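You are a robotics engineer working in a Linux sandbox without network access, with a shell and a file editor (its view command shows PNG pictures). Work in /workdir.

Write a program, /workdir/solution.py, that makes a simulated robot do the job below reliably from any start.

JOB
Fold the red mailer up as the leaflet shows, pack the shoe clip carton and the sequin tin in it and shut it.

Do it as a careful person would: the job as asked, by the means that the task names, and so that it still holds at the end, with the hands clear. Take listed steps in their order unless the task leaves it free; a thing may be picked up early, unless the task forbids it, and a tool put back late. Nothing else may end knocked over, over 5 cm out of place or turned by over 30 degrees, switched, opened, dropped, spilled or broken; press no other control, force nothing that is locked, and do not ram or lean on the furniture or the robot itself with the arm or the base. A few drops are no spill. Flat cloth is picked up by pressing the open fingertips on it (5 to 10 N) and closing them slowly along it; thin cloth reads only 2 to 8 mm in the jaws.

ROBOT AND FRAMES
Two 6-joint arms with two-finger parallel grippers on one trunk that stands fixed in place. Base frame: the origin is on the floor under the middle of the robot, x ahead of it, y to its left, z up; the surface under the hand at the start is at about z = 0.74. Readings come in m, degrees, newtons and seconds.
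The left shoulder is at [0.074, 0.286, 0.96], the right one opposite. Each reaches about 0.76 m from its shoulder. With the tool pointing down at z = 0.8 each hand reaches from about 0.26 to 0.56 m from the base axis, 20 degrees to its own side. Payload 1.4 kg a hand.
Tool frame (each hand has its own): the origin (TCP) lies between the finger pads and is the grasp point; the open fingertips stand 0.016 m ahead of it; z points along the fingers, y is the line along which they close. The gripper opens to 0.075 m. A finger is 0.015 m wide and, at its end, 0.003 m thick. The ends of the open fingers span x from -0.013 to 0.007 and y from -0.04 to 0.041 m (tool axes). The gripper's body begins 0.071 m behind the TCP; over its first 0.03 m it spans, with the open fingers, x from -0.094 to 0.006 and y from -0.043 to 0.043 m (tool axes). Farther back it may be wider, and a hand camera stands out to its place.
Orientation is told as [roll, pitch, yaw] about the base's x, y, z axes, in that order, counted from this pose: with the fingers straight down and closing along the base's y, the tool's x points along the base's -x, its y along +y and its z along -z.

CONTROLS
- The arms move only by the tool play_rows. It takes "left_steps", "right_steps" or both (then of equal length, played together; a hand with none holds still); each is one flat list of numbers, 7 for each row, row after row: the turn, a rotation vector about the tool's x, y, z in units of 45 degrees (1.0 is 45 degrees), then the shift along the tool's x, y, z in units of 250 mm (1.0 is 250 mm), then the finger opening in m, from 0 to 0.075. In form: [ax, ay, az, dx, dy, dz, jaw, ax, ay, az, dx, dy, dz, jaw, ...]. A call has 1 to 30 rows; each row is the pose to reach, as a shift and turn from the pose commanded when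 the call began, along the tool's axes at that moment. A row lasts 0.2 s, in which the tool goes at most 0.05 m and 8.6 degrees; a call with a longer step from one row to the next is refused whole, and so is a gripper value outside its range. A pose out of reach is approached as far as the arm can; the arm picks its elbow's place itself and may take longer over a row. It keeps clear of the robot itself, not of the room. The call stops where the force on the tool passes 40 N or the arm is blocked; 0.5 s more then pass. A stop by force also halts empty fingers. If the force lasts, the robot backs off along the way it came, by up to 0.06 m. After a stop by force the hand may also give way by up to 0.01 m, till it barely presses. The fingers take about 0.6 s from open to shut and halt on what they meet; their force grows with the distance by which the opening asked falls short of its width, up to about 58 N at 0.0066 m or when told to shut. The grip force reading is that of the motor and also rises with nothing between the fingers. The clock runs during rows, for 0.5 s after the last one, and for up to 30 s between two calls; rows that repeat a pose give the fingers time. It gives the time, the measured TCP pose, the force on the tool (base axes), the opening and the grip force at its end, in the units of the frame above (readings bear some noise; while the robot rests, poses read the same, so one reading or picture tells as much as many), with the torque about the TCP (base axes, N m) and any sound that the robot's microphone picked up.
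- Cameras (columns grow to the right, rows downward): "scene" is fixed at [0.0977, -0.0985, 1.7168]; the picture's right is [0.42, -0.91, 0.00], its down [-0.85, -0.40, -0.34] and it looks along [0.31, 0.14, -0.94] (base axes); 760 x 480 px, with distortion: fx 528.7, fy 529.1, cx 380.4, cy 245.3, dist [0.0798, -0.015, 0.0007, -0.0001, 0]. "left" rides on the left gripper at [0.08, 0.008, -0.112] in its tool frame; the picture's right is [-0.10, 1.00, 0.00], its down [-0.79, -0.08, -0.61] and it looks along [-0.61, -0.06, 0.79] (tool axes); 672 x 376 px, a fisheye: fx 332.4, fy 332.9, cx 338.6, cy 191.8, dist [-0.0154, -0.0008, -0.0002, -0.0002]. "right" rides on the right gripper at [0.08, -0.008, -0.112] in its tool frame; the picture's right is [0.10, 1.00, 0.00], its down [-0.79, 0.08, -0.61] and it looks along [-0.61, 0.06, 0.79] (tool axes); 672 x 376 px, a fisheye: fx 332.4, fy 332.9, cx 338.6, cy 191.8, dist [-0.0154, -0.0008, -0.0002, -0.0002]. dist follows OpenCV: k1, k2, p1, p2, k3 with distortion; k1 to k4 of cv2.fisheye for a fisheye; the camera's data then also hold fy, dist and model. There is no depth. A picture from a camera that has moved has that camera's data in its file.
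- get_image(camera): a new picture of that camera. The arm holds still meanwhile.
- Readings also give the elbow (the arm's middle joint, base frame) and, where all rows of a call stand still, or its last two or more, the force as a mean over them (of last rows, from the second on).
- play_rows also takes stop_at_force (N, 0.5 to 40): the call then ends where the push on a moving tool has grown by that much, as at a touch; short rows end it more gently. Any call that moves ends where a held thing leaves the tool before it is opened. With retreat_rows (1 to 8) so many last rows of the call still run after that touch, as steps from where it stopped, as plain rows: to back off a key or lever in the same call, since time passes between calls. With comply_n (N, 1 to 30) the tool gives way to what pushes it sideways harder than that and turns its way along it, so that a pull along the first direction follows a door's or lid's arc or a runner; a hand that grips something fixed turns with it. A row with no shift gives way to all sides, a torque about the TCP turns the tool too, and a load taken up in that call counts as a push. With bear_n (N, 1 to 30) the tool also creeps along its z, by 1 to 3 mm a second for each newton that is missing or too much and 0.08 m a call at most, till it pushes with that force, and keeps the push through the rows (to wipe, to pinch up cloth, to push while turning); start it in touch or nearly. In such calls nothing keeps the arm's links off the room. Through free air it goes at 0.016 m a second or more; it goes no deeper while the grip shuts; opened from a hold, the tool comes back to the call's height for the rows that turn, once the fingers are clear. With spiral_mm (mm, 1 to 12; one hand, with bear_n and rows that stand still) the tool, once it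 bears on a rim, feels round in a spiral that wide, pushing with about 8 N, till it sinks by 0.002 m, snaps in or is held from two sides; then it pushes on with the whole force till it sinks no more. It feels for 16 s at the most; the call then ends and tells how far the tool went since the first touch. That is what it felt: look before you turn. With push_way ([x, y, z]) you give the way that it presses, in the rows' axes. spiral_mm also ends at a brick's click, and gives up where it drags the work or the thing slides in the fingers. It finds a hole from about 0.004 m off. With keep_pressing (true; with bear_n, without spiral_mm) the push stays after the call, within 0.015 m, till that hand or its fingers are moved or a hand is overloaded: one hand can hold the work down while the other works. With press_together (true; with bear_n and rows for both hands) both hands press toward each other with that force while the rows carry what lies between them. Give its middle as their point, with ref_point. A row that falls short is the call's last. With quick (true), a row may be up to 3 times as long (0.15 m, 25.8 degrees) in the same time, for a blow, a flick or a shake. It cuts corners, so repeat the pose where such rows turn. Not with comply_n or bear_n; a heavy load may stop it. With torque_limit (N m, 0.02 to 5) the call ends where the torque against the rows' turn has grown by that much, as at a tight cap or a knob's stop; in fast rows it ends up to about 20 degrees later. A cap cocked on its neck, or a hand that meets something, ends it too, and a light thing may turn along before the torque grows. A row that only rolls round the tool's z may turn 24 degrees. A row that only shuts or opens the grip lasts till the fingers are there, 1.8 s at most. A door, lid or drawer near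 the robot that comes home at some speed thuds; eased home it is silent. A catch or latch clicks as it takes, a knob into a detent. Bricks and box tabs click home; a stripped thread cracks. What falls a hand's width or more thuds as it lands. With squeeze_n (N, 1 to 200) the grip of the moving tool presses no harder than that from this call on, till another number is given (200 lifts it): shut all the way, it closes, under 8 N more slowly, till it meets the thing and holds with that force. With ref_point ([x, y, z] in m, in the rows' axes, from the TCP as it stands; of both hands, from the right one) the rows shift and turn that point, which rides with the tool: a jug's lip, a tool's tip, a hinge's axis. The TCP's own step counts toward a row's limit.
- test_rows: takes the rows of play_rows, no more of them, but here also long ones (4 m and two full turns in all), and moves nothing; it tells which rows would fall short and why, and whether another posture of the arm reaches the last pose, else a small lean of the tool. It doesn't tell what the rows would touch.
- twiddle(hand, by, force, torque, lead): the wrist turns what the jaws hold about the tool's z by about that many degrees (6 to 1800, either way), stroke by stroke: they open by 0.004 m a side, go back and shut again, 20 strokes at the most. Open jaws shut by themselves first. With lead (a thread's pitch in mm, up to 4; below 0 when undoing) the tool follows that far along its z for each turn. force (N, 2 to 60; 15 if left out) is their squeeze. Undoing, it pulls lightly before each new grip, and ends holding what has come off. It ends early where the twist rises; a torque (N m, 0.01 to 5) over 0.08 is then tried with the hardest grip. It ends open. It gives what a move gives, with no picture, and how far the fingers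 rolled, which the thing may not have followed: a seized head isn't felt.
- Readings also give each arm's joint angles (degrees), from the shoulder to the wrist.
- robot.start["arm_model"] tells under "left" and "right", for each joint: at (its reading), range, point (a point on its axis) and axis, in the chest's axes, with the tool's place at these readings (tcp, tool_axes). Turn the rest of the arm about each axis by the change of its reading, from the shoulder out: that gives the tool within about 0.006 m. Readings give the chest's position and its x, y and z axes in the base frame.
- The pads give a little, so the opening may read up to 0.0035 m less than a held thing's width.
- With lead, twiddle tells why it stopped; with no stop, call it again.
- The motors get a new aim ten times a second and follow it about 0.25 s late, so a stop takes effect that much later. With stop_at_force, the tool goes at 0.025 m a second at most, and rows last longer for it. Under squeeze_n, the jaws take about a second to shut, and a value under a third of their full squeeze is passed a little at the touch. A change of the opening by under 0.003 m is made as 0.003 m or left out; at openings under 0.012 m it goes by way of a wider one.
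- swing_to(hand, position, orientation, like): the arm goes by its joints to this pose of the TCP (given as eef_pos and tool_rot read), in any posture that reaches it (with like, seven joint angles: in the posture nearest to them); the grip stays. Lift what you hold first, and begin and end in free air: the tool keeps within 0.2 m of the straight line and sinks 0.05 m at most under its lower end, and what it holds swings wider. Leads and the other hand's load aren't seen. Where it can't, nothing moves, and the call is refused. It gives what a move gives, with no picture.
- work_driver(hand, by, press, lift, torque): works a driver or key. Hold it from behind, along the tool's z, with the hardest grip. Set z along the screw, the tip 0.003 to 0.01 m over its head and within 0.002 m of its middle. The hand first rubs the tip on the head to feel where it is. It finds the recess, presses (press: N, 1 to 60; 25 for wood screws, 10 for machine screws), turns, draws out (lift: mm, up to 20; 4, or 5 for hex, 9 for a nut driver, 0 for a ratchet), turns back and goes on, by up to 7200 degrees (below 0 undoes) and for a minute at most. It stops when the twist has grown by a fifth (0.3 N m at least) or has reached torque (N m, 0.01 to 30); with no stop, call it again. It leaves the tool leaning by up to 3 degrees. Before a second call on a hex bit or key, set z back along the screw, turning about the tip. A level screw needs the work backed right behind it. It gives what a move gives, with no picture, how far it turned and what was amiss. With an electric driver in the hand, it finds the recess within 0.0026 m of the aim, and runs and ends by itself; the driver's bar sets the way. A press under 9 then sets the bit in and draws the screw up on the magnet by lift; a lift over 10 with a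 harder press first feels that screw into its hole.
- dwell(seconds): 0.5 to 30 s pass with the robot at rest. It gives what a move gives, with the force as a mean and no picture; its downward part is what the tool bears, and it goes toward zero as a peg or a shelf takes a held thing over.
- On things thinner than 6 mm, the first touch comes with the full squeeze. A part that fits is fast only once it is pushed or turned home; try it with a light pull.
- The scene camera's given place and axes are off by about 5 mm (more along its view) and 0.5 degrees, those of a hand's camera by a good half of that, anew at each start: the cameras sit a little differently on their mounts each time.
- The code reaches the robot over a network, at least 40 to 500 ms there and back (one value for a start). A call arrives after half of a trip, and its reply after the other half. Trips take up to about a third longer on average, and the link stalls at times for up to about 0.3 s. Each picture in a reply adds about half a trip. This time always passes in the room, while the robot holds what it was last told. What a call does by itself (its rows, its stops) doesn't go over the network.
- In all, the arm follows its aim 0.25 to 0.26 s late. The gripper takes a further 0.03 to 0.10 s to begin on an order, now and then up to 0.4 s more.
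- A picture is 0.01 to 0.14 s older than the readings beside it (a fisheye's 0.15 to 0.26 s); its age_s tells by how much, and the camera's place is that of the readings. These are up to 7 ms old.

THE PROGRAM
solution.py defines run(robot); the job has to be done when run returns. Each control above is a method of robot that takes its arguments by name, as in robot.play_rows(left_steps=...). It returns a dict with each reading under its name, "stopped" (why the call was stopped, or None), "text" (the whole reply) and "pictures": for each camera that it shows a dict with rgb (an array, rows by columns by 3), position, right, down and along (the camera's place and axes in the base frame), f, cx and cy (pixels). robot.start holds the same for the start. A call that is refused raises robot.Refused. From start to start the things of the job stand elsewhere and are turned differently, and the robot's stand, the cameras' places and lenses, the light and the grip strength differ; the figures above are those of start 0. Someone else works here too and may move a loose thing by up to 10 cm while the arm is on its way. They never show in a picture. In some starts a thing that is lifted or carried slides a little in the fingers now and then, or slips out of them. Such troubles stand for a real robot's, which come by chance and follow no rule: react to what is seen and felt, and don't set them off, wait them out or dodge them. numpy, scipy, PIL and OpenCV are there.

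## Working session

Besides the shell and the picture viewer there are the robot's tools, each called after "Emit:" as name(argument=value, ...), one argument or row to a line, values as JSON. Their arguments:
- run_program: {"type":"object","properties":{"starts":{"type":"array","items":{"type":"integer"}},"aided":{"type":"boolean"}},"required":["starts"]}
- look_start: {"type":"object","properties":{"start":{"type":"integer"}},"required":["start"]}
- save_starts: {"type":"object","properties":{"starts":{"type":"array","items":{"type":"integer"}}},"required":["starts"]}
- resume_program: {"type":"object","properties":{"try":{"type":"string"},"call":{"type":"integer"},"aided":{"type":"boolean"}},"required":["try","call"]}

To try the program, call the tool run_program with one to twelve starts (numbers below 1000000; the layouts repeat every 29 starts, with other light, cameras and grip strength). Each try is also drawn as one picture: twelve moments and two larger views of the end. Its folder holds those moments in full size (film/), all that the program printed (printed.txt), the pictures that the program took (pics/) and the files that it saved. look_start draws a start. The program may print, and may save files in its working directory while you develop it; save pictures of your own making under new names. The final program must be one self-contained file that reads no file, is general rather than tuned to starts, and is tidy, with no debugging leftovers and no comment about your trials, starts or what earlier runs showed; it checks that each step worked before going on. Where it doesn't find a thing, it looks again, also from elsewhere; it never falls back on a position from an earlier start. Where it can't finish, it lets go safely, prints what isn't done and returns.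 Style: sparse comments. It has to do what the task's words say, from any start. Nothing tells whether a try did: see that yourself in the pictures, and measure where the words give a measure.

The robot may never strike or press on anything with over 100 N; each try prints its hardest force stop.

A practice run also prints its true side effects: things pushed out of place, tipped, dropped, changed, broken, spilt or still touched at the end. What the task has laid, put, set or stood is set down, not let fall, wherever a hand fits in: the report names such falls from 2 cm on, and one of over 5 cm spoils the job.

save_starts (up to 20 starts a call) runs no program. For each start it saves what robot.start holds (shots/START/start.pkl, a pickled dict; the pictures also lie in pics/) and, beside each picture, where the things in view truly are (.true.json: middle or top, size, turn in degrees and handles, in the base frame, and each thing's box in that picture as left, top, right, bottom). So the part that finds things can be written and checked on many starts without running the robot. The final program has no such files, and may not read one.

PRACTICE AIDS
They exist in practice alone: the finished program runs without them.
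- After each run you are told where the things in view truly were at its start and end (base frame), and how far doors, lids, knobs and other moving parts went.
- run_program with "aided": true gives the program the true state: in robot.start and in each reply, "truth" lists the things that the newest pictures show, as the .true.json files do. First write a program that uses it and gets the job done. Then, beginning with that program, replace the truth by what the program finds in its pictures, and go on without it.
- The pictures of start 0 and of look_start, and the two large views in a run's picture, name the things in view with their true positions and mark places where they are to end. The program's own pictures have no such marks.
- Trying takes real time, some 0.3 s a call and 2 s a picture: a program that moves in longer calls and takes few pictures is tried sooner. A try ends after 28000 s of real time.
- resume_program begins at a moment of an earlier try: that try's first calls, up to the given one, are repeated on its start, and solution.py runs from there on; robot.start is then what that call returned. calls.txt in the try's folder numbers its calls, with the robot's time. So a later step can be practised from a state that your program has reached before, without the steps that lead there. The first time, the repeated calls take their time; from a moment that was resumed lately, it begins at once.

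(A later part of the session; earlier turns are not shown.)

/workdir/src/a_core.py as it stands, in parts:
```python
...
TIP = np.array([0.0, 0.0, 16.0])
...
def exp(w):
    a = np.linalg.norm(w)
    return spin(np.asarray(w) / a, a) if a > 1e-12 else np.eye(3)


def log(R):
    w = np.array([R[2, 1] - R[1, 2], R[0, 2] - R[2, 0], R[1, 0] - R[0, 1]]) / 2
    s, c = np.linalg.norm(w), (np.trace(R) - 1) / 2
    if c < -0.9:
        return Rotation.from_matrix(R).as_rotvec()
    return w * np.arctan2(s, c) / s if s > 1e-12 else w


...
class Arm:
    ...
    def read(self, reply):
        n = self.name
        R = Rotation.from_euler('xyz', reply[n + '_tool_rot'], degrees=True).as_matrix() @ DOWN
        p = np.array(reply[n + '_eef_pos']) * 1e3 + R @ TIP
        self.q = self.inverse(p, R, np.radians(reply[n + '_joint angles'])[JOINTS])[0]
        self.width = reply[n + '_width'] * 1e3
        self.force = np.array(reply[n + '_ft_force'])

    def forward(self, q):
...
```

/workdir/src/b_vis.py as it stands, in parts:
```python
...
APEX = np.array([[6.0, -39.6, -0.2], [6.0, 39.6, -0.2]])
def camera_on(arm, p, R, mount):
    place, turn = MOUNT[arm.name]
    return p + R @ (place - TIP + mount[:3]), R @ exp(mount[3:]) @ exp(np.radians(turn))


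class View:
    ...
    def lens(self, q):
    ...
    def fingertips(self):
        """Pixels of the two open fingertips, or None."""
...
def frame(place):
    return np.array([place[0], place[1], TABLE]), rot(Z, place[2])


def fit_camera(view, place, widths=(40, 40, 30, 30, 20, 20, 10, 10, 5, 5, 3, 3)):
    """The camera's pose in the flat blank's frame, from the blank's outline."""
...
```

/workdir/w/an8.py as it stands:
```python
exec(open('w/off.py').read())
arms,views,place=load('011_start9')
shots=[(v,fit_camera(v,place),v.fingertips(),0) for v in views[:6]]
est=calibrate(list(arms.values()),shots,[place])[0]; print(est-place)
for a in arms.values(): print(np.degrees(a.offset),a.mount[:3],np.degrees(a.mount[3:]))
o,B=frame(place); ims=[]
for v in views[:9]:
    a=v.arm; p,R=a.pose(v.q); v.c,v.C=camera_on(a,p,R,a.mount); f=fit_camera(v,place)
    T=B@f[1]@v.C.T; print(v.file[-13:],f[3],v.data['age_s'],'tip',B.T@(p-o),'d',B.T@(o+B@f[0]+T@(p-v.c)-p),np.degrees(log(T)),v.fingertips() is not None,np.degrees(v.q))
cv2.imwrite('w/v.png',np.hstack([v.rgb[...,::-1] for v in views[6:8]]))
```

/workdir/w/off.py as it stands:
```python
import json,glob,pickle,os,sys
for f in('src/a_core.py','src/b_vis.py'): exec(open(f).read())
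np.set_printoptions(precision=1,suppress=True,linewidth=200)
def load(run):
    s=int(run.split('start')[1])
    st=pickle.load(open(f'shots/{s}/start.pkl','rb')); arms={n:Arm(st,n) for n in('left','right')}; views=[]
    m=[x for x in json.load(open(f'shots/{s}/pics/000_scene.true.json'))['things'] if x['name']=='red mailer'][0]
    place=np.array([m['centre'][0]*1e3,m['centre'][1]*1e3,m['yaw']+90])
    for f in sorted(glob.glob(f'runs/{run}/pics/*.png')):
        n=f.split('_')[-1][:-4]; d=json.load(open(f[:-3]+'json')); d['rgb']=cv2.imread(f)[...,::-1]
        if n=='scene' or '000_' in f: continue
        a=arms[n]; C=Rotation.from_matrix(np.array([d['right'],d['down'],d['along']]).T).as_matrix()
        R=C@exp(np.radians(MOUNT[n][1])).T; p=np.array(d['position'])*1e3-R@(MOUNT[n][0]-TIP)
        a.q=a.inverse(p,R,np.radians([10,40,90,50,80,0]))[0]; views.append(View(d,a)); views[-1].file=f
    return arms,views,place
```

View /workdir/start0/pics/000_scene.png

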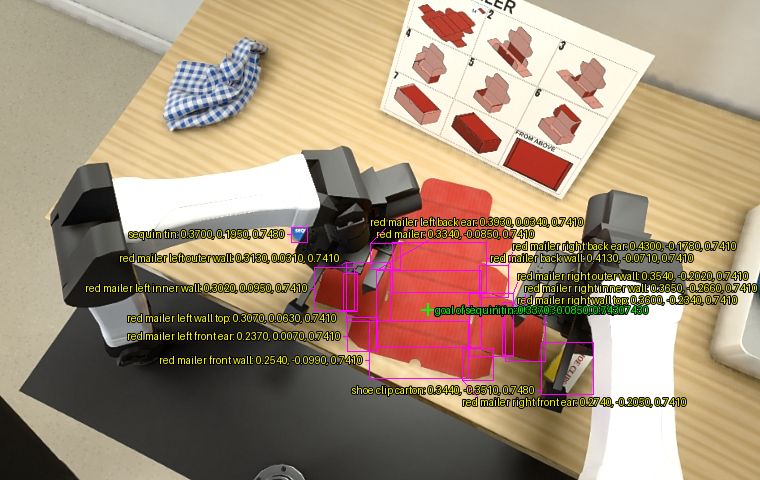

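View /workdir/w/leaf0.png

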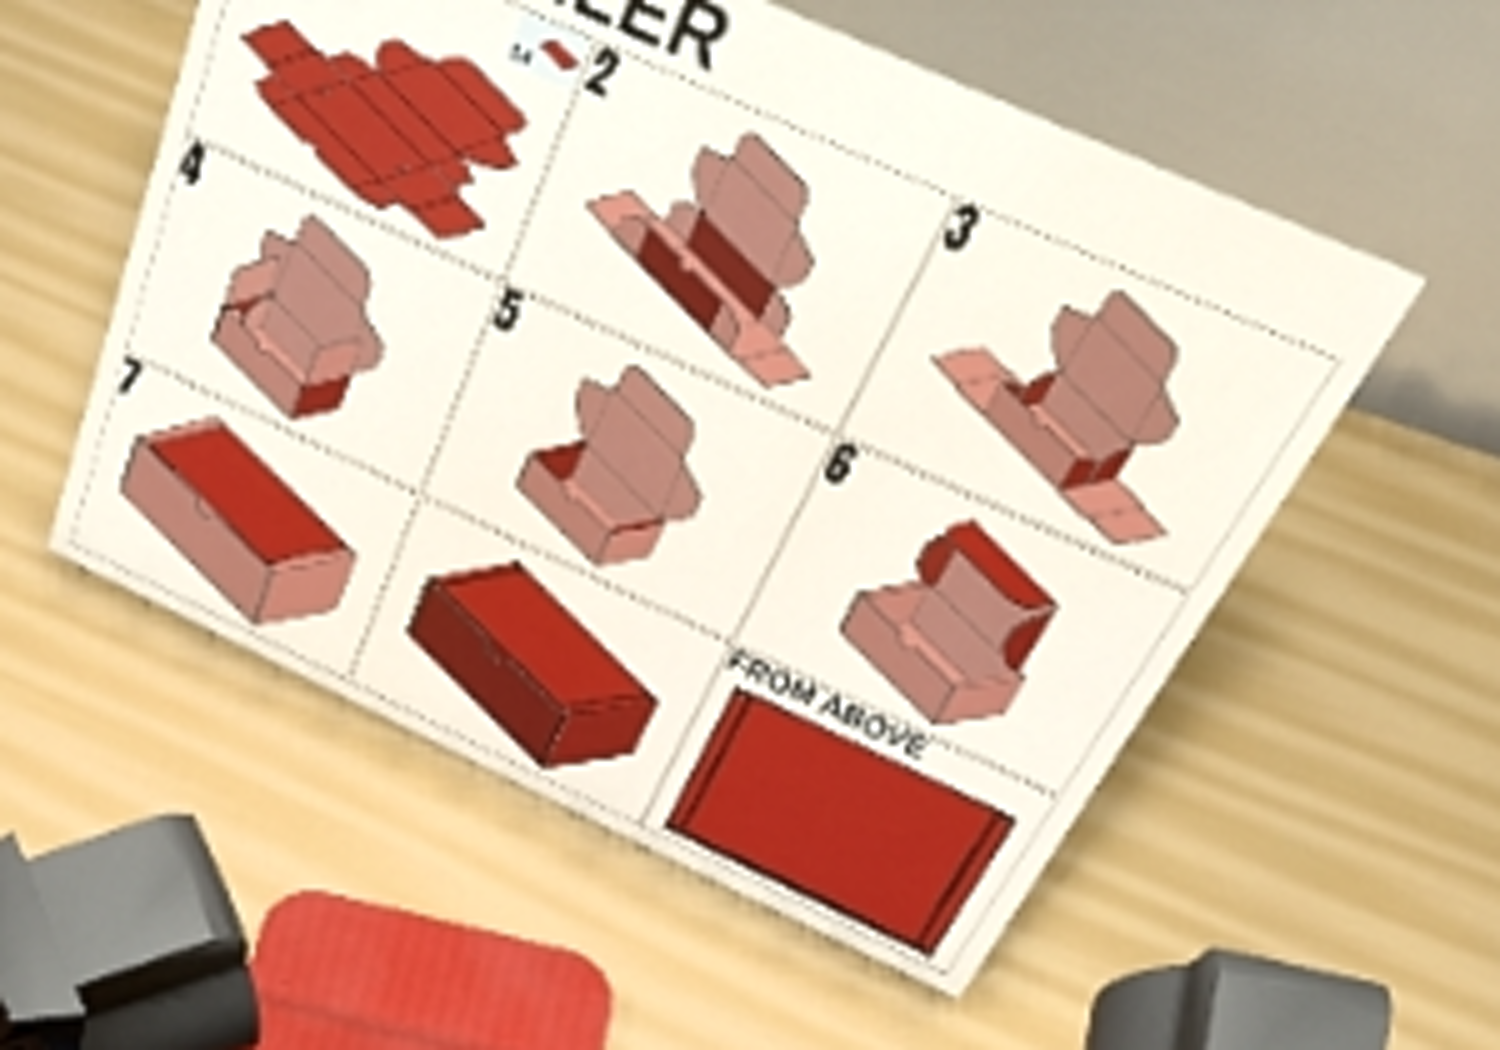

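```bash
cd /workdir; cat shots/0/pics/000_scene.true.json | head -c 6000; ls runs/011_start9 runs/011_start9/pics runs/005_start9/pics; cat runs/011_start9/printed.txt | head -40
```

```text
{"time_s": 0.0, "things": [{"name": "red mailer", "centre": [0.334, -0.085, 0.741], "size": [0.176, 0.103, 0.003], "yaw": -80.0, "tilt": 0, "foot_top_z": [0.74, 0.743], "box": [376, 270, 481, 347]}, {"name": "shoe clip carton", "centre": [0.344, -0.351, 0.748], "size": [0.095, 0.048, 0.017], "yaw": 165.0, "tilt": 0, "foot_top_z": [0.74, 0.757], "box": [541, 342, 593, 394]}, {"name": "red mailer inside", "top": [0.337, -0.085, 0.743], "size": [0.132, 0.076], "yaw": -80.0}, {"name": "sequin tin", "centre": [0.37, 0.195, 0.748], "size": [0.053, 0.053, 0.017], "yaw": -64.0, "tilt": 0, "foot_top_z": [0.74, 0.757], "box": [291, 227, 307, 242]}, {"name": "red mailer left wall top", "centre": [0.307, 0.063, 0.741], "moves": "turns", "axis": [0.98, 0.17, 0.0], "pivot": [0.308, 0.06, 0.741], "now": -0.0, "shut_open": [90.0, 0.0], "box": [343, 273, 357, 311]}, {"name": "red mailer left outer wall", "centre": [0.313, 0.031, 0.741], "moves": "turns", "axis": [0.98, 0.17, 0.0], "pivot": [0.318, 0.002, 0.741], "now": -0.0, "shut_open": [90.0, 0.0], "box": [346, 262, 390, 321]}, {"name": "red mailer left front ear", "centre": [0.237, 0.007, 0.741], "handles": [[0.237, 0.024, 0.741]], "moves": "turns", "axis": [0.98, 0.17, 0.0], "pivot": [0.238, -0.016, 0.741], "now": -0.0, "shut_open": [90.0, 0.0], "box": [347, 317, 377, 351]}, {"name": "red mailer left inner wall", "centre": [0.302, 0.095, 0.741], "handles": [[0.298, 0.116, 0.741]], "moves": "turns", "axis": [0.98, 0.17, 0.0], "pivot": [0.307, 0.066, 0.741], "now": -0.0, "shut_open": [90.0, 0.0], "box": [314, 267, 354, 310]}, {"name": "red mailer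 left back ear", "centre": [0.393, 0.034, 0.741], "handles": [[0.387, 0.05, 0.741]], "moves": "turns", "axis": [0.98, 0.17, 0.0], "pivot": [0.399, 0.012, 0.741], "now": 0.0, "shut_open": [90.0, 0.0], "box": [370, 243, 400, 269]}, {"name": "red mailer right front ear", "centre": [0.274, -0.205, 0.741], "handles": [[0.28, -0.221, 0.741]], "moves": "turns", "axis": [-0.98, -0.17, 0.0], "pivot": [0.268, -0.183, 0.741], "now": -0.0, "shut_open": [90.0, 0.0], "box": [462, 348, 493, 380]}, {"name": "red mailer right wall top", "centre": [0.36, -0.234, 0.741], "moves": "turns", "axis": [-0.98, -0.17, 0.0], "pivot": [0.359, -0.231, 0.741], "now": -0.0, "shut_open": [90.0, 0.0], "box": [502, 302, 513, 355]}, {"name": "red mailer right inner wall", "centre": [0.365, -0.266, 0.741], "handles": [[0.369, -0.287, 0.741]], "moves": "turns", "axis": [-0.98, -0.17, 0.0], "pivot": [0.36, -0.237, 0.741], "now": -0.0, "shut_open": [90.0, 0.0], "box": [505, 308, 545, 361]}, {"name": "red mailer front wall", "centre": [0.254, -0.099, 0.741], "moves": "turns", "axis": [-0.17, 0.98, 0.0], "pivot": [0.283, -0.094, 0.741], "now": 0.0, "shut_open": [90.0, 0.0], "box": [369, 321, 468, 378]}, {"name": "red mailer right outer wall", "centre": [0.354, -0.202, 0.741], "moves": "turns", "axis": [-0.98, -0.17, 0.0], "pivot": [0.349, -0.172, 0.741], "now": -0.0, "shut_open": [90.0, 0.0], "box": [469, 293, 513, 356]}, {"name": "red mailer back wall", "centre": [0.413, -0.071, 0.741], "moves": "turns", "axis": [0.17, -0.98, 0.0], "pivot": [0.384, -0.077, 0.741], "now": -0.0, "shut_open": [90.0, 0.0], "box": [392, 242, 486, 292]}, {"name": "red mailer right back ear", "centre": [0.43, -0.178, 0.741], "handles": [[0.43, -0.195, 0.741]], "moves": "turns", "axis": [-0.98, -0.17, 0.0], "pivot": [0.429, -0.155, 0.741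], "now": 0.0, "shut_open": [90.0, 0.0], "box": [479, 265, 508, 297]}]}runs/005_start9/pics:
000_left.json
000_left.png
000_right.json
000_right.png
000_scene.json
000_scene.png
009_left.json
009_left.png
010_right.json
010_right.png
017_left.json
017_left.png
018_right.json
018_right.png
025_left.json
025_left.png
026_right.json
026_right.png
034_left.json
034_left.png
035_right.json
035_right.png
043_left.json
043_left.png
044_right.json
044_right.png
051_left.json
051_left.png
052_right.json
052_right.png
059_left.json
059_left.png
060_right.json
060_right.png
068_left.json
068_left.png
069_right.json
069_right.png
076_left.json
076_left.png
077_right.json
077_right.png
085_left.json
085_left.png
086_right.json
086_right.png

runs/011_start9:
calls.txt
film
film.png
pics
printed.txt
solution.py

runs/011_start9/pics:
000_left.json
000_left.png
000_right.json
000_right.png
000_scene.json
000_scene.png
004_left.json
004_left.png
005_right.json
005_right.png
008_left.json
008_left.png
009_right.json
009_right.png
012_left.json
012_left.png
013_right.json
013_right.png
030_right.json
030_right.png
036_right.json
036_right.png
045_right.json
045_right.png
064_right.json
064_right.png
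065_scene.json
065_scene.png
F 4 [-1.4  0.4 -0.5] tau*10 [-0.7  4.3  6.5  3.2  0.8 -0.3] sent-q [ 0.2 -0.6 -0.2 -1.4  0.7  0.5] want-q [-0.2  0.1  0.3  0.6 -0.3  0.1]
F 10 [-0.6 -0.5  3.2] tau*10 [ 1.4 -5.4  0.5  3.4 -3.8  0.9] sent-q [ 0.3  0.2  0.3 -2.9  3.1 -0. ] want-q [-0.  -0.   0.4  0.8 -0.7  0.3]
F 16 [-0.4 -0.5  6.9] tau*10 [  1.2 -13.   -2.4   6.   -7.1   2.5] sent-q [ 0.3  1.   0.6 -4.3  5.7 -0.7] want-q [-0.1 -0.1  0.3  1.1 -0.9  0.3]
F 4 [-6.6 -1.4 30.6] tau*10 [  2.5 -50.4 -23.   -5.8   0.6   0.9] sent-q [-0.1  3.5  1.4 -1.1 -1.3 -0.6] want-q [ 0.3  1.4  0.1 -2.5 -0.3  0.1]
F 10 [-4.  -1.8 29.3] tau*10 [  3.3 -52.5 -32.  -10.6  -0.2   0.4] sent-q [-0.1  4.2  2.1  2.1 -1.5 -0.3] want-q [ 0.2  1.2 -0.  -2.5 -0.3 -0.1]
F 16 [-4.6 -1.9 31.1] tau*10 [  3.9 -55.5 -32.8 -11.3  -0.3  -0.1] sent-q [-0.1  5.2  2.7  5.7 -1.7  0. ] want-q [ 0.3  1.2 -0.3 -2.2 -0.3 -0.1]
#22 40s down |r aim[-80. -25.   1.] err[-1.5  0.6  9. ] |  box[381.  36.   5.] z1 t0 left hand out of reach, approached as far as the arm can: row 1 (row 1: the arm would meet the robot's body; short by 0.022 m and 4.0 degrees)
#23 41s close |r aim[-74. -25.   1.] err[-6.7 -0.1  8.2] |  box[379.  36.   5.] z1 t0 
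62.6
#25 43s roll3 |r aim[-74. -25.   4.] err[-6.7  1.1  7.7] |  box[379.  36.   5.] z1 t0 
#26 44s roll10 |r aim[-73. -25.   8.] err[-6.3  2.9  9.1] |  box[379.  36.   5.] z1 t0 
#27 46s roll20 |r aim[-71. -25.  13.] err[-3.1  5.1  9.3] |  box[379.  36.   5.] z1 t0 
#28 47s roll30 |r aim[-68. -25.  17.] err[-4.9  5.2  8. ] |  box[379.  36.   5.] z2 t0 
#30 49s close54 |r aim[-65. -25.  18.] err[-5.8  4.8  6.4] |  box[378.  36.   5.] z2 t0 
#31 51s close48 |r aim[-65. -25.  13.] err[-4.7  6.9  9.4] |  box[377.  36.   5.] z2 t0 
#32 53s close40 |r aim[-62. -25.   8.] err[-7.9 -0.   9.6] |  box[377.  36.   5.] z2 t0 
#33 54s close30 |r aim[-58. -25.   4.] err[-10.2  -2.5   9. ] |  box[377.  36.   5.] z2 t0 
#34 56s close20 |r aim[-53. -25.   3.] err[-10.9  -3.2   8.7] |  box[377.  36.   5.] z2 t0 
#35 57s close10 |r aim[-48. -25.   3.] err[-10.3  -3.8   8.1] |  box[376.  36.   5.] z1 t0 
#37 59s pinch |r aim[-52. -25.  11.] err[-5.  -3.4  0.9] |  box[376.  36.   5.] z2 t0 
#38 61s to90 |r aim[-52. -25.  13.] err[-4.2 -3.7 -1.4] |  box[376.  36.   5.] z2 t0 
#39 64s rest |r aim[-58. -25.  12.] err[ 7.9 -2.1  8.5] |  box[374.  38.   4.] z1 t0 
#41 68s to110 |r aim[-47. -25.  13.] err[8.3 6.5 6.5] |  box[369.  38.   4.] z2 t0 
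#42 72s rest |r aim[-54. -25.  13.] err[ 1.2 -3.8  1.3] |  box[363.  37.   4.] z2 t0 
#44 76s to125 |r aim[-45. -25.  11.] err[-0.7 -0.9  2.9] |  box[362.  36.   4.] z1 t0 
#45 79s rest |r aim[-50. -25.  13.] err[-12.5  -6.2   0.3] |  box[361.  34.   4.] z1 t0 
#47 84s to140 |r aim[-42. -25.   9.] err[-6.1 -0.9  5.4] |  box[360.  33.   4.] z2 t0 
#48 87s rest |r aim[-47. -25.  13.] err[-10.9  -0.7   6.2] |  box[361.  32.   4.] z1 t0 
#49 97s later |r aim[-47. -25.  13.] err[-8.6 -1.4  6.3] |  box[363.  32.   4.] z1 t0 
```

```bash
cd /workdir; python -c "
import pickle,numpy as np
d=pickle.load(open('shots/9/start.pkl','rb'))
for k,v in d['arm_model']['right'].items(): print(k,v)
print(d.keys())
"; python w/an8.py; cat w/an7.py | head -50; ls runs/005_start9; head -c 1500 runs/005_start9/solution.py | tail -c 200; grep -n "def run" -A32 runs/005_start9/solution.py
```

```text
at [35.26, 22.76, 0.0, 83.85, 74.67, 90.23, 34.39]
range [[-148.0, 173.0], [-88.0, 118.0], [0.0, 0.0], [2.0, 175.0], [-88.0, 88.0], [2.0, 178.0], [-118.0, 118.0]]
point [[0.06, -0.3, -0.0409], [0.0763, -0.2884, 0.0], [0.0763, -0.2884, 0.0], [0.1597, -0.2295, 0.2434], [0.3654, -0.0841, 0.2309], [0.3963, -0.0622, 0.156], [0.3635, -0.0856, 0.1216]]
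axis [[0.0, 0.0, 1.0], [-0.5772, 0.8166, 0.0], [0.0, 0.0, 0.0], [-0.5772, 0.8166, 0.0], [-0.5772, 0.8166, 0.0], [-0.8164, -0.5771, 0.0223], [-0.0159, -0.0162, -0.9997]]
slides [False, False, False, False, False, False, False]
tcp [0.3175, -0.0884, -0.0086]
tool_axes [[-0.9998, -0.015, 0.0161], [-0.0153, 0.9998, -0.016], [-0.0159, -0.0162, -0.9997]]
dict_keys(['stopped', 'text', 'clock', 'left_eef_pos', 'left_tool_rot', 'left_ft_force', 'left_ft_torque', 'left_width', 'left_grasp_force', 'left_joint angles', 'left_elbow', 'right_eef_pos', 'right_tool_rot', 'right_ft_force', 'right_ft_torque', 'right_width', 'right_grasp_force', 'right_joint angles', 'right_elbow', 'chest position', 'chest axes', 'pictures', 'arm_model'])
[3.  0.7 1.4]
[-0.9  2.8 -4.2  5.4 -0.  -0.5] [ 0.9 -0.6 -1.2] [0.1 0.2 0. ]
[ 0.9 -3.6  5.6 -7.2  0.3  1.3] [ 2.2  3.  -4.3] [-0.1 -0.1 -0.5]
/004_left.png 285 0.223 tip [ 16.8 138.4 119.2] d [ 1.2 -0.1 -0.2] [ 0.   0.1 -1.4] True [14.6 27.4 95.9 53.9 80.8 20.3]
005_right.png 257 0.256 tip [  24.4 -122.1  117.4] d [-7.6 -0.4  0.4] [-0.  -0.1 -1.5] True [24.3 39.6 76.4 61.2 80.3 19.4]
/008_left.png 257 0.213 tip [ 57.8 127.8  86.8] d [-1.1 -1.9 -0.3] [ 0.1  0.1 -1.1] True [ 12.8  27.2 103.8  33.4  70.7  -9.3]
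009_right.png 240 0.23 tip [  61.4 -112.1   93. ] d [-6.6 -1.2  0.4] [ 0.   0.1 -1.3] True [22.7 38.4 85.9 40.1 70.4 -9.6]
/012_left.png 233 0.219 tip [-20.3 116.5  70.8] d [ 0.3 -0.4  0.6] [-0.1 -0.2 -1.6] True [ 12.2  31.9 106.6  46.4  70.7  46.3]
013_right.png 199 0.253 tip [ -19.3 -103.5   67. ] d [-3.8 -1.1 -1.3] [ 0.  -0.1 -1.4] True [22.3 42.2 88.9 53.7 70.6 46.4]
030_right.png 96 0.231 tip [-77.1 -26.9   9.9] d [-6.1  3.3 -7.4] [-0.7 -0.1 -1.5] False [ 55.1  49.1  86.4  48.9  91.7 -41.9]
036_right.png 112 0.245 tip [-69.3 -21.7  25.9] d [-10.4  -2.7  -9.5] [-0.5  0.  -1.8] False [ 45.7  69.2  48.   86.1  70.2 -54.1]
045_right.png 94 0.247 tip [-54.5 -30.2  11.5] d [-4.3  1.2 -7.8] [-0.8 -0.1 -1.4] True [ 51.6  54.2  76.4  57.   89.5 -45.2]
for f in('lib0','kin','vis0'): exec(open(f'w/{f}.py').read())
import pickle
from scipy.optimize import least_squares
def apex(rgb,uv):
    x,y=np.round(uv).astype(int); w=rgb[y-28:y+32,x-28:x+28].max(2).astype(np.float32)
    w=cv2.resize(w,None,fx=4,fy=4,interpolation=cv2.INTER_CUBIC)
    lo,hi=np.percentile(w[-40:],8),np.percentile(w[:60],25)
    if hi-lo<40: return None
    n,lab=cv2.connectedComponents((w<(lo+hi)/2).astype(np.uint8))
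    k=np.bincount(lab[-1],minlength=2)[1:].argmax()+1; ys,xs=np.nonzero(lab==k); top=ys.min()
    span=xs[ys==top+8]
    if top<4 or len(span)>50: return None
    return np.array([x-28+(span.mean()+.5)/4-.5,y-28+top/4-.5])
for h in('left','right'):
  D=[];M=[]
  for s in range(29):
    st=pickle.load(open(f'shots/{s}/start.pkl','rb'))
    p=st['pictures'][h]; R=rpy2R(st[h+'_tool_rot']); t0=np.array(st[h+'_eef_pos']); c,C=campose(p)
    c=R.T@(c-t0); C=R.T@C; M.append(np.r_[c*1e3,np.degrees(rv(C))])
    uv=project(p,(np.array([[.006,-.0385,.016],[.006,.0385,.016]])-c)@C)
    a=[apex(p['rgb'],u) for u in uv]
    if a[0] is None or a[1] is None: continue
    r=least_squares(lambda x:(project(p,(np.array([[.006,-.0385,.016],[.006,.0385,.016]])+x/1e3-c)@C)-a).ravel(),np.zeros(3))
    D.append(np.r_[r.x,r.fun[1]])
  D=np.array(D); print(h,len(D),D.mean(0).round(2),np.median(D,0),D.std(0),np.mean(M,0).round(3).tolist(),np.std(M,0))
calls.txt
film
film.png
log.pkl
pics
printed.txt
solution.py
ef O(s,yaw=0,lean=0,toward=0):
        a=np.radians(toward)
        return s.B@rot([-np.sin(a),np.cos(a),0],lean)@rot(Z,yaw)@R0
    def swing(s,h,p,R):
        s.note(s.robot.swing_to(hand=h,position=109:def run(robot):
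110-    g=Rig(robot); g.frame(); P,O=g.P,g.O
111-    ch={h:Chain(robot.start,h) for h in('left','right')}
112-    g.swing('right',P(0,-200,120),O(0,15,-90)); g.swing('left',P(0,200,120),O(0,15,90))
113-    g.go(left=[(None,None,0)],right=[(None,None,0)],hold=2)
114-    rng=np.random.default_rng(1); log=[]; pics=[]
115-    Q=lambda h:np.radians(g.r[h+'_joint angles'])[J6]
116-    def rec(tag):
117-        e={'t':g.r['clock'],'tag':tag}
118-        for h in ch:
119-            e[h]=(ch[h].ik(*g.cmd[h],Q(h))[0],Q(h),g.meas(h),np.array(g.r[h+'_ft_force']),np.array(g.r[h+'_ft_torque']))
120-        log.append(e)
121-    for k in range(10):
122-        pa={}
123-        for h,sg in(('left',1),('right',-1)):
124-            pa[h]=[(P(rng.uniform(-60,110),sg*rng.uniform(110,200),rng.uniform(50,120)),O(rng.uniform(-50,50),rng.uniform(5,35),sg*rng.uniform(60,150)))]
125-        g.go(**pa); rec('big')
126-        g.note(robot.dwell(seconds=0.5)); rec('dwell')
127-        if k==0: g.note(robot.dwell(seconds=4)); rec('dwell')
128-        for h in ch:
129-            p=g.pic(h); pics.append((h,p,g.meas(h),Q(h)))
130-        for j in range(3):
131-            pa={}
132-            for h in ch:
133-                q=ch[h].ik(*g.cmd[h],Q(h))[0]+np.radians(rng.uniform(-2.5,2.5,6))
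134-                pa[h]=[ch[h].fk(q)]
135-            g.go(hold=1,**pa); rec('small')
136-    pickle.dump((log,pics,robot.start,g.truth),open('log.pkl','wb'))
```

```bash
cd /workdir; cat > w/an9.py <<'E'
exec(open('w/off.py').read())
def data(runs):
    S=[];A=None
    for r in runs:
        arms,views,place=load(r)
        if A is None: A=arms
        for v in views[:(9 if '011' in r else 20)]:
            v.arm=A[v.arm.name]
            f=fit_camera(v,place)
            if f is None or f[3]<80: continue
            S.append([v,f,v.fingertips() if '011' in r and len(S)<26 else None])
    return A,S,place
def grav(arm,q):
    p,R,ax,pt=arm.forward(q)
    ms=[(1,1.0,(pt[1]+pt[2])/2),(2,1.0,(pt[2]+pt[3])/2),(3,.4,pt[4]),(5,1.0,p-R[:,2]*130)]
    t=np.zeros(6)
    for j in range(6):
        for k,m,c in ms:
            if k>=j: t[j]+=ax[j]@np.cross((c-pt[j])/1e3,[0,0,-9.81*m])
    return t
def model(arm,v,x,terms):
    q=v.q+np.radians(x[:6]); i=12
    if 'flex' in terms: q=q+np.radians(x[i:i+6])*grav(arm,v.q)/[1,5,3,1,.5,.2]; i+=6
    if 'gain' in terms: q=q+np.radians(x[i:i+6])*(v.q-np.radians([20,40,90,50,80,0])); i+=6
    if 'sin' in terms: q=q+np.radians(x[i:i+6])*np.sin(v.q)+np.radians(x[i+6:i+12])*np.cos(v.q); i+=12
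    p,R=arm.forward(q)[:2]
    if 'base' in terms:
        E=exp(np.radians(x[i+3:i+6])); p=arm.points[0]+E@(p-arm.points[0])+x[i:i+3]; R=E@R; i+=6
    if 'tool' in terms:
        p=p+R@x[i:i+3]; R=R@exp(np.radians(x[i+3:i+6])); i+=6
    return p,R
PR={'flex':[.01,1,1,1,1,.5],'gain':[2]*6,'sin':[1]*12,'base':[3,3,3,.5,.5,.5],'tool':[3,3,3,1,1,1]}
def fit(A,S,place,terms,skip=None):
    pr=np.array([3,6,6,6,4,4,3,3,3,.4,.4,.4]+sum((PR[t] for t in PR if t in terms),[])); n=len(pr)
    def res(x,one=None):
        out=[(x[:3]-place)/[1,1,.5]] if one is None else []
        o,B=frame(x[:3])
        for i,arm in enumerate(A.values()):
            y=x[3+n*i:3+n*(i+1)]
            if one is None: out.append(y/pr)
            for k,(v,f,tips) in enumerate(S):
                if v.arm is not arm or (one is None and k==skip) or (one is not None and one!=k): continue
                p,R=model(arm,v,y,terms); c1,C1=camera_on(arm,p,R,np.r_[y[6:9],np.radians(y[9:12])])
                T=B@f[1]@C1.T
                out+=[(o+B@f[0]+T@(p-c1)-p)/1.,np.degrees(log(T))/.25]
                if tips is not None and one is None: out.append((v.lens((p+APEX@R.T-c1)@C1)-tips).ravel()/.7)
        return np.concatenate(out)
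    x=least_squares(res,np.r_[place,np.zeros(2*n)],method='lm').x
    return x,np.array([res(x,k)*[1,1,1,.25,.25,.25] for k in range(len(S))]),n
if __name__=='__main__':
  for runs in (['005_start9','011_start9'],['005_start27']):
    A,S,place=data(runs); print(runs,len(S))
    for terms in ([],['flex'],['gain'],['base'],['tool'],['flex','base'],['gain','flex']):
        x,r,n=fit(A,S,place,terms)
        print(terms,'rms',np.sqrt((r**2).mean(0)).round(2).tolist(),'pl',(x[:3]-place).round(2).tolist()); print('   ',x[3:3+n]); print('   ',x[3+n:])
        if not terms and len(runs)>1:
            for s,rr in zip(S,r): print(s[0].file[-20:],s[1][3],rr,np.degrees(s[0].q))
E
time python w/an9.py
```

```text
['005_start9', '011_start9'] 29
[] rms [2.04, 1.69, 2.44, 0.27, 0.23, 0.21] pl [3.18, 8.55, 2.54]
    [-2.1  1.8 -2.4  4.8 -0.4 -0.6  0.8 -1.  -0.5 -0.1  0.1 -0. ]
    [ 1.2 -2.4  3.5 -6.   0.1  1.9 -0.6  2.8 -2.  -0.  -0.1 -1.9]
t9/pics/009_left.png 186 [-1.4 -2.9  0.2 -0.2  0.2 -0.2] [ -0.9  26.  112.8  37.2  76.   48.2]
9/pics/010_right.png 175 [-2.8  1.9  2.4  0.2 -0.1  0.3] [12.2 39.3 89.2 39.2 66.1 56.3]
t9/pics/017_left.png 234 [-0.8  1.4 -4.1 -0.2  0.1  0.3] [  7.4   8.5 126.9  35.5  83.3  42.7]
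9/pics/018_right.png 264 [ 2.5 -2.6  2.4  0.2  0.2  0.1] [ 23.9  20.8 111.2  31.4  64.2 -12. ]
t9/pics/025_left.png 259 [-1.3 -2.1 -0.8  0.1  0.2  0. ] [  2.2  13.1 130.8  29.2  67.5  31.7]
9/pics/026_right.png 178 [-6.   0.6  0.1  0.2 -0.1  0.1] [12.9 56.8 48.5 73.8 68.2 22.4]
t9/pics/034_left.png 251 [ 1.3 -2.4  0.9 -0.2 -0.3 -0.1] [  0.   33.3 102.1  48.   68.7  31.6]
9/pics/035_right.png 242 [-3.4 -0.3 -1.7  0.3 -0.  -0.3] [ 23.6  54.6  55.9  61.1  84.4 -14.7]
t9/pics/043_left.png 245 [-0.6  0.5 -0.9 -0.2  0.2  0.3] [  6.   25.8 117.   31.9  74.5   7.9]
9/pics/044_right.png 221 [0.2 0.2 4.2 0.2 0.  0.5] [ 21.3  18.1 122.3  21.3  69.4  30.1]
t9/pics/051_left.png 263 [ 1.5  1.9 -0.2  0.2 -0.1  0.1] [ 13.4  23.  120.7  33.6  76.9  28.4]
9/pics/052_right.png 260 [ 0.4 -2.2  0.3  0.  -0.3 -0.4] [22.6 40.6 80.3 62.1 67.7  2.8]
t9/pics/059_left.png 275 [ 0.4  0.1  1.  -0.2  0.3 -0. ] [ 16.1  29.7 103.8  39.6  87.8 -25.9]
9/pics/060_right.png 272 [-0.7  0.6  0.8  0.3 -0.3 -0. ] [ 19.1  45.7  73.9  61.5  82.4 -11.4]
t9/pics/068_left.png 195 [ 0.5  1.2 -0.2  0.3  0.1 -0.2] [12.6 30.7 93.6 48.1 83.6 49.9]
9/pics/069_right.png 237 [ 2.  -1.3  2.3  0.2 -0.1  0.1] [ 23.4  26.  108.4  35.   75.5  17.6]
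t9/pics/076_left.png 259 [ 0.7  0.2 -0.4  0.1  0.  -0.1] [ 11.1  25.6 112.2  45.2  78.5  27.9]
9/pics/077_right.png 306 [ 2.2 -0.1  2.   0.2 -0.1 -0. ] [ 21.2  35.7  90.7  48.9  74.  -31.5]
t9/pics/085_left.png 261 [ 1.6 -2.6  0.7 -0.2 -0.3  0. ] [ -2.6  32.  100.6  52.3  60.6   7.7]
9/pics/086_right.png 252 [ 2.8 -2.6  2.4 -0.1 -0.1 -0.2] [ 19.6  35.3 100.5  45.6  68.5   8.4]
t9/pics/004_left.png 285 [ 1.   1.6  1.   0.2  0.  -0.1] [14.6 27.4 95.9 53.9 80.8 20.3]
9/pics/005_right.png 257 [-3.3  1.6  1.5  0.  -0.4 -0.1] [24.3 39.6 76.4 61.2 80.3 19.4]
t9/pics/008_left.png 257 [-0.4  0.9  0.7  0.3  0.1  0.2] [ 12.8  27.2 103.8  33.4  70.7  -9.3]
9/pics/009_right.png 240 [-2.   1.1  0.6  0.2  0.   0.2] [22.7 38.4 85.9 40.1 70.4 -9.6]
t9/pics/012_left.png 233 [ 1.4  0.5  0.9  0.1 -0.4 -0.3] [ 12.2  31.9 106.6  46.4  70.7  46.3]
9/pics/013_right.png 199 [-1.3  0.6  0.7 -0.1 -0.3  0.1] [22.3 42.2 88.9 53.7 70.6 46.4]
9/pics/030_right.png 96 [ 0.5 -0.  -4.2 -0.5 -0.4 -0.1] [ 55.1  49.1  86.4  48.9  91.7 -41.9]
9/pics/036_right.png 112 [-1.1 -4.2 -7.8 -0.7 -0.3 -0.3] [ 45.7  69.2  48.   86.1  70.2 -54.1]
9/pics/045_right.png 94 [ 2.9 -0.1 -4.6 -0.7 -0.5 -0. ] [ 51.6  54.2  76.4  57.   89.5 -45.2]
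['flex'] rms [1.76, 1.8, 1.6, 0.25, 0.27, 0.2] pl [3.05, 7.17, 2.36]
    [-1.8  3.4 -3.3  5.  -0.2 -0.6  1.1 -0.7 -0.5  0.1  0.   0.   0.  -0.9  0.4  0.5 -0.2 -0.1]
    [ 1.1 -5.1  4.8 -5.2  0.4  1.9 -0.2  2.9 -0.3 -0.  -0.6 -1.8  0.   1.4 -0.9  0.8 -0.8  0.3]
['gain'] rms [1.73, 1.52, 1.62, 0.25, 0.3, 0.22] pl [3.25, 4.74, 2.0]
    [-1.8  2.1 -3.4  5.1 -0.3 -0.5  1.2 -0.6 -0.6  0.1 -0.   0.  -1.8 -1.8 -0.1 -0.4  0.7 -0.1]
    [ 0.8 -3.6  5.  -6.5  0.1  1.9 -1.4  3.2 -1.3  0.   0.1 -1.7 -0.2  1.2 -0.9 -1.1 -0.1 -0.1]
['base'] rms [1.56, 1.41, 1.03, 0.15, 0.17, 0.18] pl [0.32, 1.11, 1.64]
    [-1.3  0.7 -0.6  4.7 -0.2 -0.8  1.2 -0.8 -0.6 -0.  -0.  -0.   9.5 -4.5 -3.1 -0.2 -0.5  0. ]
    [  0.4   0.8   1.3  -5.   -0.6   1.8  -0.3   3.3  -1.6   0.1  -0.3  -1.6 -12.4  -5.5  -0.    0.2  -2.    0. ]
['tool'] rms [1.78, 1.47, 2.05, 0.25, 0.2, 0.21] pl [4.0, 9.05, 2.46]
    [-2.4  1.5 -2.9  5.6 -0.4 -0.9  1.2 -0.7 -0.9  0.1  0.  -0.  -0.9 -0.5  4.3 -0.2  0.1  0.1]
    [ 1.5 -1.1  2.2 -6.1  0.2  2.  -1.7  4.7 -0.2  0.6 -0.1 -1.7  5.4 -1.  -6.7 -0.7  0.   0.2]
['flex', 'base'] rms [1.23, 1.43, 0.75, 0.18, 0.17, 0.16] pl [0.22, 1.11, 1.47]
    [-1.1  1.7 -1.   4.3 -0.2 -0.8  0.9 -0.8 -0.8  0.   0.1 -0.   0.  -0.4  0.4  0.6  0.2 -0.1  9.5 -3.7 -1.1 -0.4 -0.6  0. ]
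    [  0.5  -2.3   1.2  -3.8  -0.4   2.3  -0.    2.9  -0.4  -0.1  -0.6  -1.7   0.    0.8  -0.1   0.9  -0.7   0.2 -11.4  -6.3  -4.7  -0.3  -1.2   0. ]
['gain', 'flex'] rms [1.35, 1.44, 1.29, 0.24, 0.28, 0.21] pl [2.79, 4.05, 1.88]
    [-1.7  1.8 -3.7  5.  -0.4 -0.7  0.8 -0.8 -1.   0.   0.2 -0.   0.   0.1  0.3  0.5  0.3 -0.6 -2.  -1.5  0.3  0.1  0.8 -0.1]
    [ 0.7  1.3  4.4 -5.6  0.3  1.9 -0.2  3.1  0.   0.  -0.6 -1.7  0.  -2.6  0.1  1.3 -1.2  0.2  0.4  3.6 -1.1 -0.4 -1.6 -0.4]
['005_start27'] 20
[] rms [0.89, 1.2, 0.93, 0.17, 0.17, 0.17] pl [-1.17, -1.04, -0.21]
    [-0.6 -0.6  0.9 -0.9 -1.9 -3.2  2.2 -0.2 -3.1  0.2 -0.3  0. ]
    [-0.8  1.4 -1.6  2.  -1.6 -1.1  1.7  0.3 -2.7 -0.  -0.5 -0. ]
['flex'] rms [0.66, 1.19, 0.8, 0.15, 0.16, 0.16] pl [-1.09, -0.87, -0.07]
    [-0.6 -1.5  1.4 -0.8 -1.9 -3.   2.2 -0.1 -2.   0.2 -0.2  0.   0.   0.3 -0.2  0.5  0.1  0.1]
    [-0.8  2.2 -2.2  2.  -1.8 -1.   2.5  0.7 -3.3 -0.  -0.2 -0.   0.  -0.3  0.1  0.7  0.5  0.3]
['gain'] rms [0.72, 0.99, 0.83, 0.16, 0.16, 0.13] pl [-0.51, -0.65, 0.14]
    [-0.7 -1.   1.1 -0.9 -1.9 -2.8  2.   0.1 -1.6  0.2 -0.3  0.  -0.  -0.1 -0.6 -1.2  0.1 -0.1]
    [-1.2  2.  -2.2  2.2 -1.8 -1.5  1.   1.2 -3.6 -0.  -0.5 -0.1 -2.1 -0.   0.4  0.1 -0.9 -0.1]
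['base'] rms [0.75, 1.0, 0.63, 0.14, 0.16, 0.16] pl [-0.34, -0.33, 0.03]
    [-0.4 -0.1  0.8 -1.1 -2.6 -2.7  1.8  0.1 -2.2  0.2 -0.3  0.  -0.4  3.3  1.3  0.6 -0.5  0. ]
    [-0.6  1.1 -1.6  2.4 -2.2 -1.2  2.2  0.6 -4.1  0.  -0.6 -0.   3.5 -0.3 -3.5 -0.5 -0.1 -0. ]
['tool'] rms [0.87, 1.18, 0.93, 0.16, 0.17, 0.17] pl [-1.34, -1.05, -0.21]
    [-0.5 -0.5  0.9 -0.9 -1.9 -3.   0.7 -0.3 -2.   0.  -0.1  0.   1.  -0.1 -2.   0.2 -0.3  0.2]
    [-0.8  1.5 -1.7  2.  -1.6 -1.1  0.3  0.2 -1.8 -0.  -0.1 -0.   0.6  0.1 -2.   0.  -0.5 -0.1]
['flex', 'base'] rms [0.61, 0.99, 0.63, 0.13, 0.14, 0.15] pl [-0.37, -0.32, 0.08]
    [-0.4 -0.8  1.1 -1.  -2.5 -2.5  2.   0.2 -1.4  0.2 -0.2  0.   0.   0.2 -0.2  0.6  0.2  0.1 -0.   3.5  0.9  0.6 -0.5  0. ]
    [-0.6  1.4 -1.8  2.3 -2.2 -1.   2.8  0.6 -3.1 -0.  -0.3 -0.   0.  -0.1  0.   0.7  0.5  0.3  3.4 -0.7 -2.2 -0.4 -0.1 -0. ]
['gain', 'flex'] rms [0.53, 1.02, 0.8, 0.16, 0.14, 0.13] pl [-0.51, -0.61, 0.14]
    [-0.7 -1.   1.  -0.9 -2.  -2.8  2.4  0.2 -1.4  0.2 -0.2  0.   0.  -0.   0.1  0.3  0.3  0.1  0.1  0.1 -0.5 -1.   0.3 -0.1]
    [-1.2  2.5 -2.8  2.2 -1.9 -1.4  1.3  1.3 -3.2 -0.  -0.2 -0.1  0.  -0.4  0.4  0.8  0.4  0.1 -2.1  0.8  0.8  0.8 -0.5 -0.1]
real	0m26.393s
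user	0m26.247s
sys	0m0.182s
```

```bash
cd /workdir; cat > w/an10.py <<'E'
__name__='x'
exec(open('w/an9.py').read())
for runs in (['005_start9','011_start9'],['005_start27']):
    A,S,place=data(runs); print(runs,len(S),place); o,B=frame(place)
    for h in A:
      for v,f,t in sorted(S,key=lambda s:s[0].q[3]):
        if v.arm.name!=h: continue
        p,R=v.arm.forward(v.q)[:2]; c1,C1=camera_on(v.arm,p,R,np.zeros(6)); T=B@f[1]@C1.T
        tcp=p-R@TIP
        d=o+B@f[0]+T@(tcp-c1)-tcp
        print(h[0],np.degrees(v.q),'p',tcp.round(),'d',d,'w',np.degrees(log(T)),'wt',R.T@np.degrees(log(T)))
E
python w/an10.py
```

```text
['005_start9', '011_start9'] 29 [381.  36.   5.]
l [  2.2  13.1 130.8  29.2  67.5  31.7] p [318. 205. 833.] d [-0.4  0.2  2. ] w [-0.1  4.2 -1. ] wt [-1.9  3.8 -0.7]
l [  6.   25.8 117.   31.9  74.5   7.9] p [362. 218. 803.] d [-1.5  3.4  0.6] w [-0.1  4.3 -0.7] wt [ 0.   4.4 -0.5]
l [ 12.8  27.2 103.8  33.4  70.7  -9.3] p [426. 168. 843.] d [-2.6  4.7 -1. ] w [ 1.   4.  -0.8] wt [ 0.8  4.1 -0.6]
l [ 13.4  23.  120.7  33.6  76.9  28.4] p [327. 176. 808.] d [0.9 5.6 2.3] w [ 0.8  4.  -0.9] wt [-1.8  3.7 -0. ]
l [  7.4   8.5 126.9  35.5  83.3  42.7] p [331. 216. 851.] d [-1.2  4.1 -2. ] w [ 0.   4.3 -0.8] wt [-2.5  3.6  0.2]
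l [ -0.9  26.  112.8  37.2  76.   48.2] p [390. 233. 824.] d [-1.4 -1.7  1.5] w [-0.7  4.3 -1.2] wt [-2.9  3.5  0.1]
l [ 16.1  29.7 103.8  39.6  87.8 -25.9] p [409. 213. 820.] d [-1.6  5.   0.9] w [ 0.7  4.3 -1.1] wt [2.5 3.7 0.8]
l [ 11.1  25.6 112.2  45.2  78.5  27.9] p [337. 192. 827.] d [0.  3.4 3.5] w [ 0.5  4.2 -1.1] wt [-1.8  3.9  0.3]
l [ 12.2  31.9 106.6  46.4  70.7  46.3] p [353. 150. 824.] d [1.3 3.5 4.2] w [ 0.4  3.7 -1.3] wt [-2.7  2.9 -0. ]
l [  0.   33.3 102.1  48.   68.7  31.6] p [389. 218. 831.] d [ 1.2 -0.9  4.2] w [-0.6  3.8 -1.1] wt [-1.6  3.6 -0.3]
l [12.6 30.7 93.6 48.1 83.6 49.9] p [433. 164. 862.] d [-1.7  4.  -0.6] w [ 0.8  4.3 -1.2] wt [-3.2  3.1  0.7]
l [ -2.6  32.  100.6  52.3  60.6   7.7] p [383. 228. 851.] d [ 1.8 -1.   5. ] w [-0.8  3.6 -0.9] wt [ 0.   3.7 -0.9]
l [14.6 27.4 95.9 53.9 80.8 20.3] p [388. 172. 873.] d [-1.2  5.5  3.3] w [ 0.9  4.1 -1.1] wt [-1.3  4.1  0.4]
r [ 21.3  18.1 122.3  21.3  69.4  30.1] p [ 346. -104.  838.] d [-7.8  6.2 12.5] w [ 1.9 -4.6 -0.9] wt [-2.3 -4.4 -0.9]
r [ 23.9  20.8 111.2  31.4  64.2 -12. ] p [363. -96. 857.] d [-9.   2.5  9. ] w [ 2.1 -4.3 -1.3] wt [ 1.2 -4.7 -0.9]
r [ 23.4  26.  108.4  35.   75.5  17.6] p [ 363. -109.  833.] d [-5.4  6.   8. ] w [ 2.  -4.7 -1.4] wt [-1.4 -5.1  0. ]
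r [12.2 39.3 89.2 39.2 66.1 56.3] p [ 467. -109.  848.] d [-5.1  2.8 12.4] w [ 1.1 -5.  -1.1] wt [-4.1 -3.  -1.1]
r [22.7 38.4 85.9 40.1 70.4 -9.6] p [448. -85. 842.] d [-10.2   6.    9.3] w [ 2.  -4.6 -1.3] wt [ 1.1 -5.  -0.5]
r [ 19.6  35.3 100.5  45.6  68.5   8.4] p [ 355. -124.  816.] d [-4.7  4.4  5.8] w [ 1.4 -4.8 -1.6] wt [-0.5 -5.2 -0.3]
r [ 21.2  35.7  90.7  48.9  74.  -31.5] p [ 414. -137.  835.] d [-8.5  4.5  6.5] w [ 1.9 -4.7 -1.4] wt [ 2.8 -4.4 -0. ]
r [ 55.1  49.1  86.4  48.9  91.7 -41.9] p [307.  -5. 764.] d [-11.6   8.5  -1.4] w [ 3.5 -3.3 -1.5] wt [ 3.6 -3.1  1.7]
r [22.3 42.2 88.9 53.7 70.6 46.4] p [372. -80. 823.] d [-3.1  7.3  3.8] w [ 1.6 -5.  -1.3] wt [-3.7 -3.9 -0.4]
r [ 51.6  54.2  76.4  57.   89.5 -45.2] p [330.  -8. 766.] d [-8.1  8.3 -1.9] w [ 3.1 -3.6 -1.4] wt [ 3.8 -2.8  1.5]
r [ 23.6  54.6  55.9  61.1  84.4 -14.7] p [ 497. -104.  839.] d [-8.6  6.1  5.4] w [ 2.2 -4.6 -1.8] wt [ 1.4 -5.1  1.3]
r [24.3 39.6 76.4 61.2 80.3 19.4] p [412. -95. 873.] d [-7.1  9.9  5.6] w [ 1.9 -5.  -1.5] wt [-1.5 -5.3  0.6]
r [ 19.1  45.7  73.9  61.5  82.4 -11.4] p [ 438. -155.  837.] d [-7.8  7.   3.8] w [ 1.8 -5.  -1.5] wt [ 1.  -5.3  0.7]
r [22.6 40.6 80.3 62.1 67.7  2.8] p [383. -95. 861.] d [-5.9  5.   3.5] w [ 1.8 -4.9 -1.8] wt [-0.1 -5.5 -0.3]
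r [12.9 56.8 48.5 73.8 68.2 22.4] p [ 487. -123.  875.] d [-6.   4.6  6.7] w [ 1.1 -5.  -1.3] wt [-1.9 -4.8 -0.7]
r [ 45.7  69.2  48.   86.1  70.2 -54.1] p [318.  -3. 783.] d [-8.3  5.  -6.4] w [ 2.7 -3.8 -1.6] wt [ 4.  -2.8  0.2]
['005_start27'] 20 [446. -19.  -1.]
l [  9.9  30.  104.5  36.8  67.7  33.4] p [405. 153. 838.] d [-2.9  2.6  7.5] w [-1.7 -1.9 -2.4] wt [ 2.  -0.   2.8]
l [12.5 43.8 87.4 43.5 74.5  8.1] p [444. 164. 798.] d [-0.7  5.   3.5] w [-2.2 -1.2 -2.2] wt [ 2.2 -0.7  2.4]
l [ 13.5  28.2 100.6  43.9  83.2  42.4] p [409. 166. 848.] d [-2.1  2.7  4.6] w [-1.9 -1.1 -2.4] wt [2.2 0.4 2.3]
l [18.3 41.6 90.5 45.4 76.8 26.9] p [410. 124. 805.] d [-0.8  3.7  5.3] w [-2.  -1.1 -2.2] wt [ 1.9 -0.3  2.4]
l [ 6.8 44.2 81.  50.3 76.1 50.2] p [477. 177. 828.] d [-2.2  0.9  7.3] w [-1.8 -1.7 -2.5] wt [2.2 0.6 2.8]
l [ 20.4  50.9  66.7  55.1  87.4 -28. ] p [497. 152. 822.] d [-0.8  2.1  2.6] w [-2.  -0.2 -2.7] wt [ 1.5 -1.7  2.5]
l [16.6 45.2 80.2 57.8 78.5 27.1] p [418. 138. 823.] d [-0.5  2.6  4.9] w [-2.1 -0.9 -2. ] wt [ 1.9 -0.2  2.4]
l [ 7.6 53.4 65.4 63.9 68.5 33.1] p [474. 161. 834.] d [0.3 1.9 6.3] w [-2.4 -2.2 -2. ] wt [ 2.5 -0.2  2.9]
l [17.7 55.4 50.3 66.7 83.4 49.2] p [513. 101. 865.] d [-2.2  1.   4.7] w [-1.5 -1.  -2.7] wt [1.8 0.4 2.7]
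l [ 5.6 52.4 64.  67.  60.5 10. ] p [469. 171. 854.] d [0.6 3.2 6.1] w [-2.3 -2.5 -1.8] wt [ 2.2 -1.1  3. ]
r [ 10.3  22.6 117.3  23.5  67.3  23.1] p [ 389. -159.  832.] d [ 0.1 -0.7  0.9] w [0.8 1.2 0.9] wt [-0.7  1.6 -0.2]
r [ 13.6  29.7 104.7  35.4  74.3  11.8] p [ 403. -162.  825.] d [ 0.5 -3.1  0.8] w [0.9 1.4 0.6] wt [-1.1  1.4 -0. ]
r [ 13.6  25.9 103.9  36.2  63.5 -16.7] p [ 411. -150.  855.] d [-0.6 -3.5  0.8] w [1.3 1.3 0.4] wt [-1.8  0.4  0.4]
r [ 3.5 45.8 76.8 46.  65.9 53.5] p [ 517. -171.  850.] d [ 0.3 -2.5  1.8] w [0.9 1.1 0.8] wt [ 0.3  1.6 -0.1]
r [10.2 39.6 94.3 48.2 68.9  3. ] p [ 397. -176.  810.] d [ 2.1 -2.5  3.5] w [1.4 1.2 0.1] wt [-1.5  1.   0.2]
r [ 11.3  39.7  84.4  50.9  73.7 -36.7] p [ 459. -198.  833.] d [-0.4 -2.7  1.1] w [1.7 1.4 0.3] wt [-2.2 -0.3  0.2]
r [ 10.5  49.8  66.3  63.3  82.3 -15.8] p [ 479. -212.  835.] d [-1.   0.4  1.3] w [1.8 1.6 0.6] wt [-2.4  0.7 -0.4]
r [13.8 44.2 74.2 64.3 66.8 -2.1] p [ 427. -144.  860.] d [ 3.  -2.9  3.3] w [ 1.6  0.9 -0.1] wt [-1.8  0.4  0.2]
r [ 15.2  62.3  46.8  64.5  83.8 -19.3] p [ 532. -168.  815.] d [-2.1 -3.5 -1.5] w [1.4 2.  0.4] wt [-2.3  0.8 -0. ]
r [ 4.6 70.6 22.8 81.  67.9 18. ] p [ 550. -185.  867.] d [-4.2 -1.8  1.3] w [1.3 0.8 0.6] wt [-1.   1.2 -0.1]
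```

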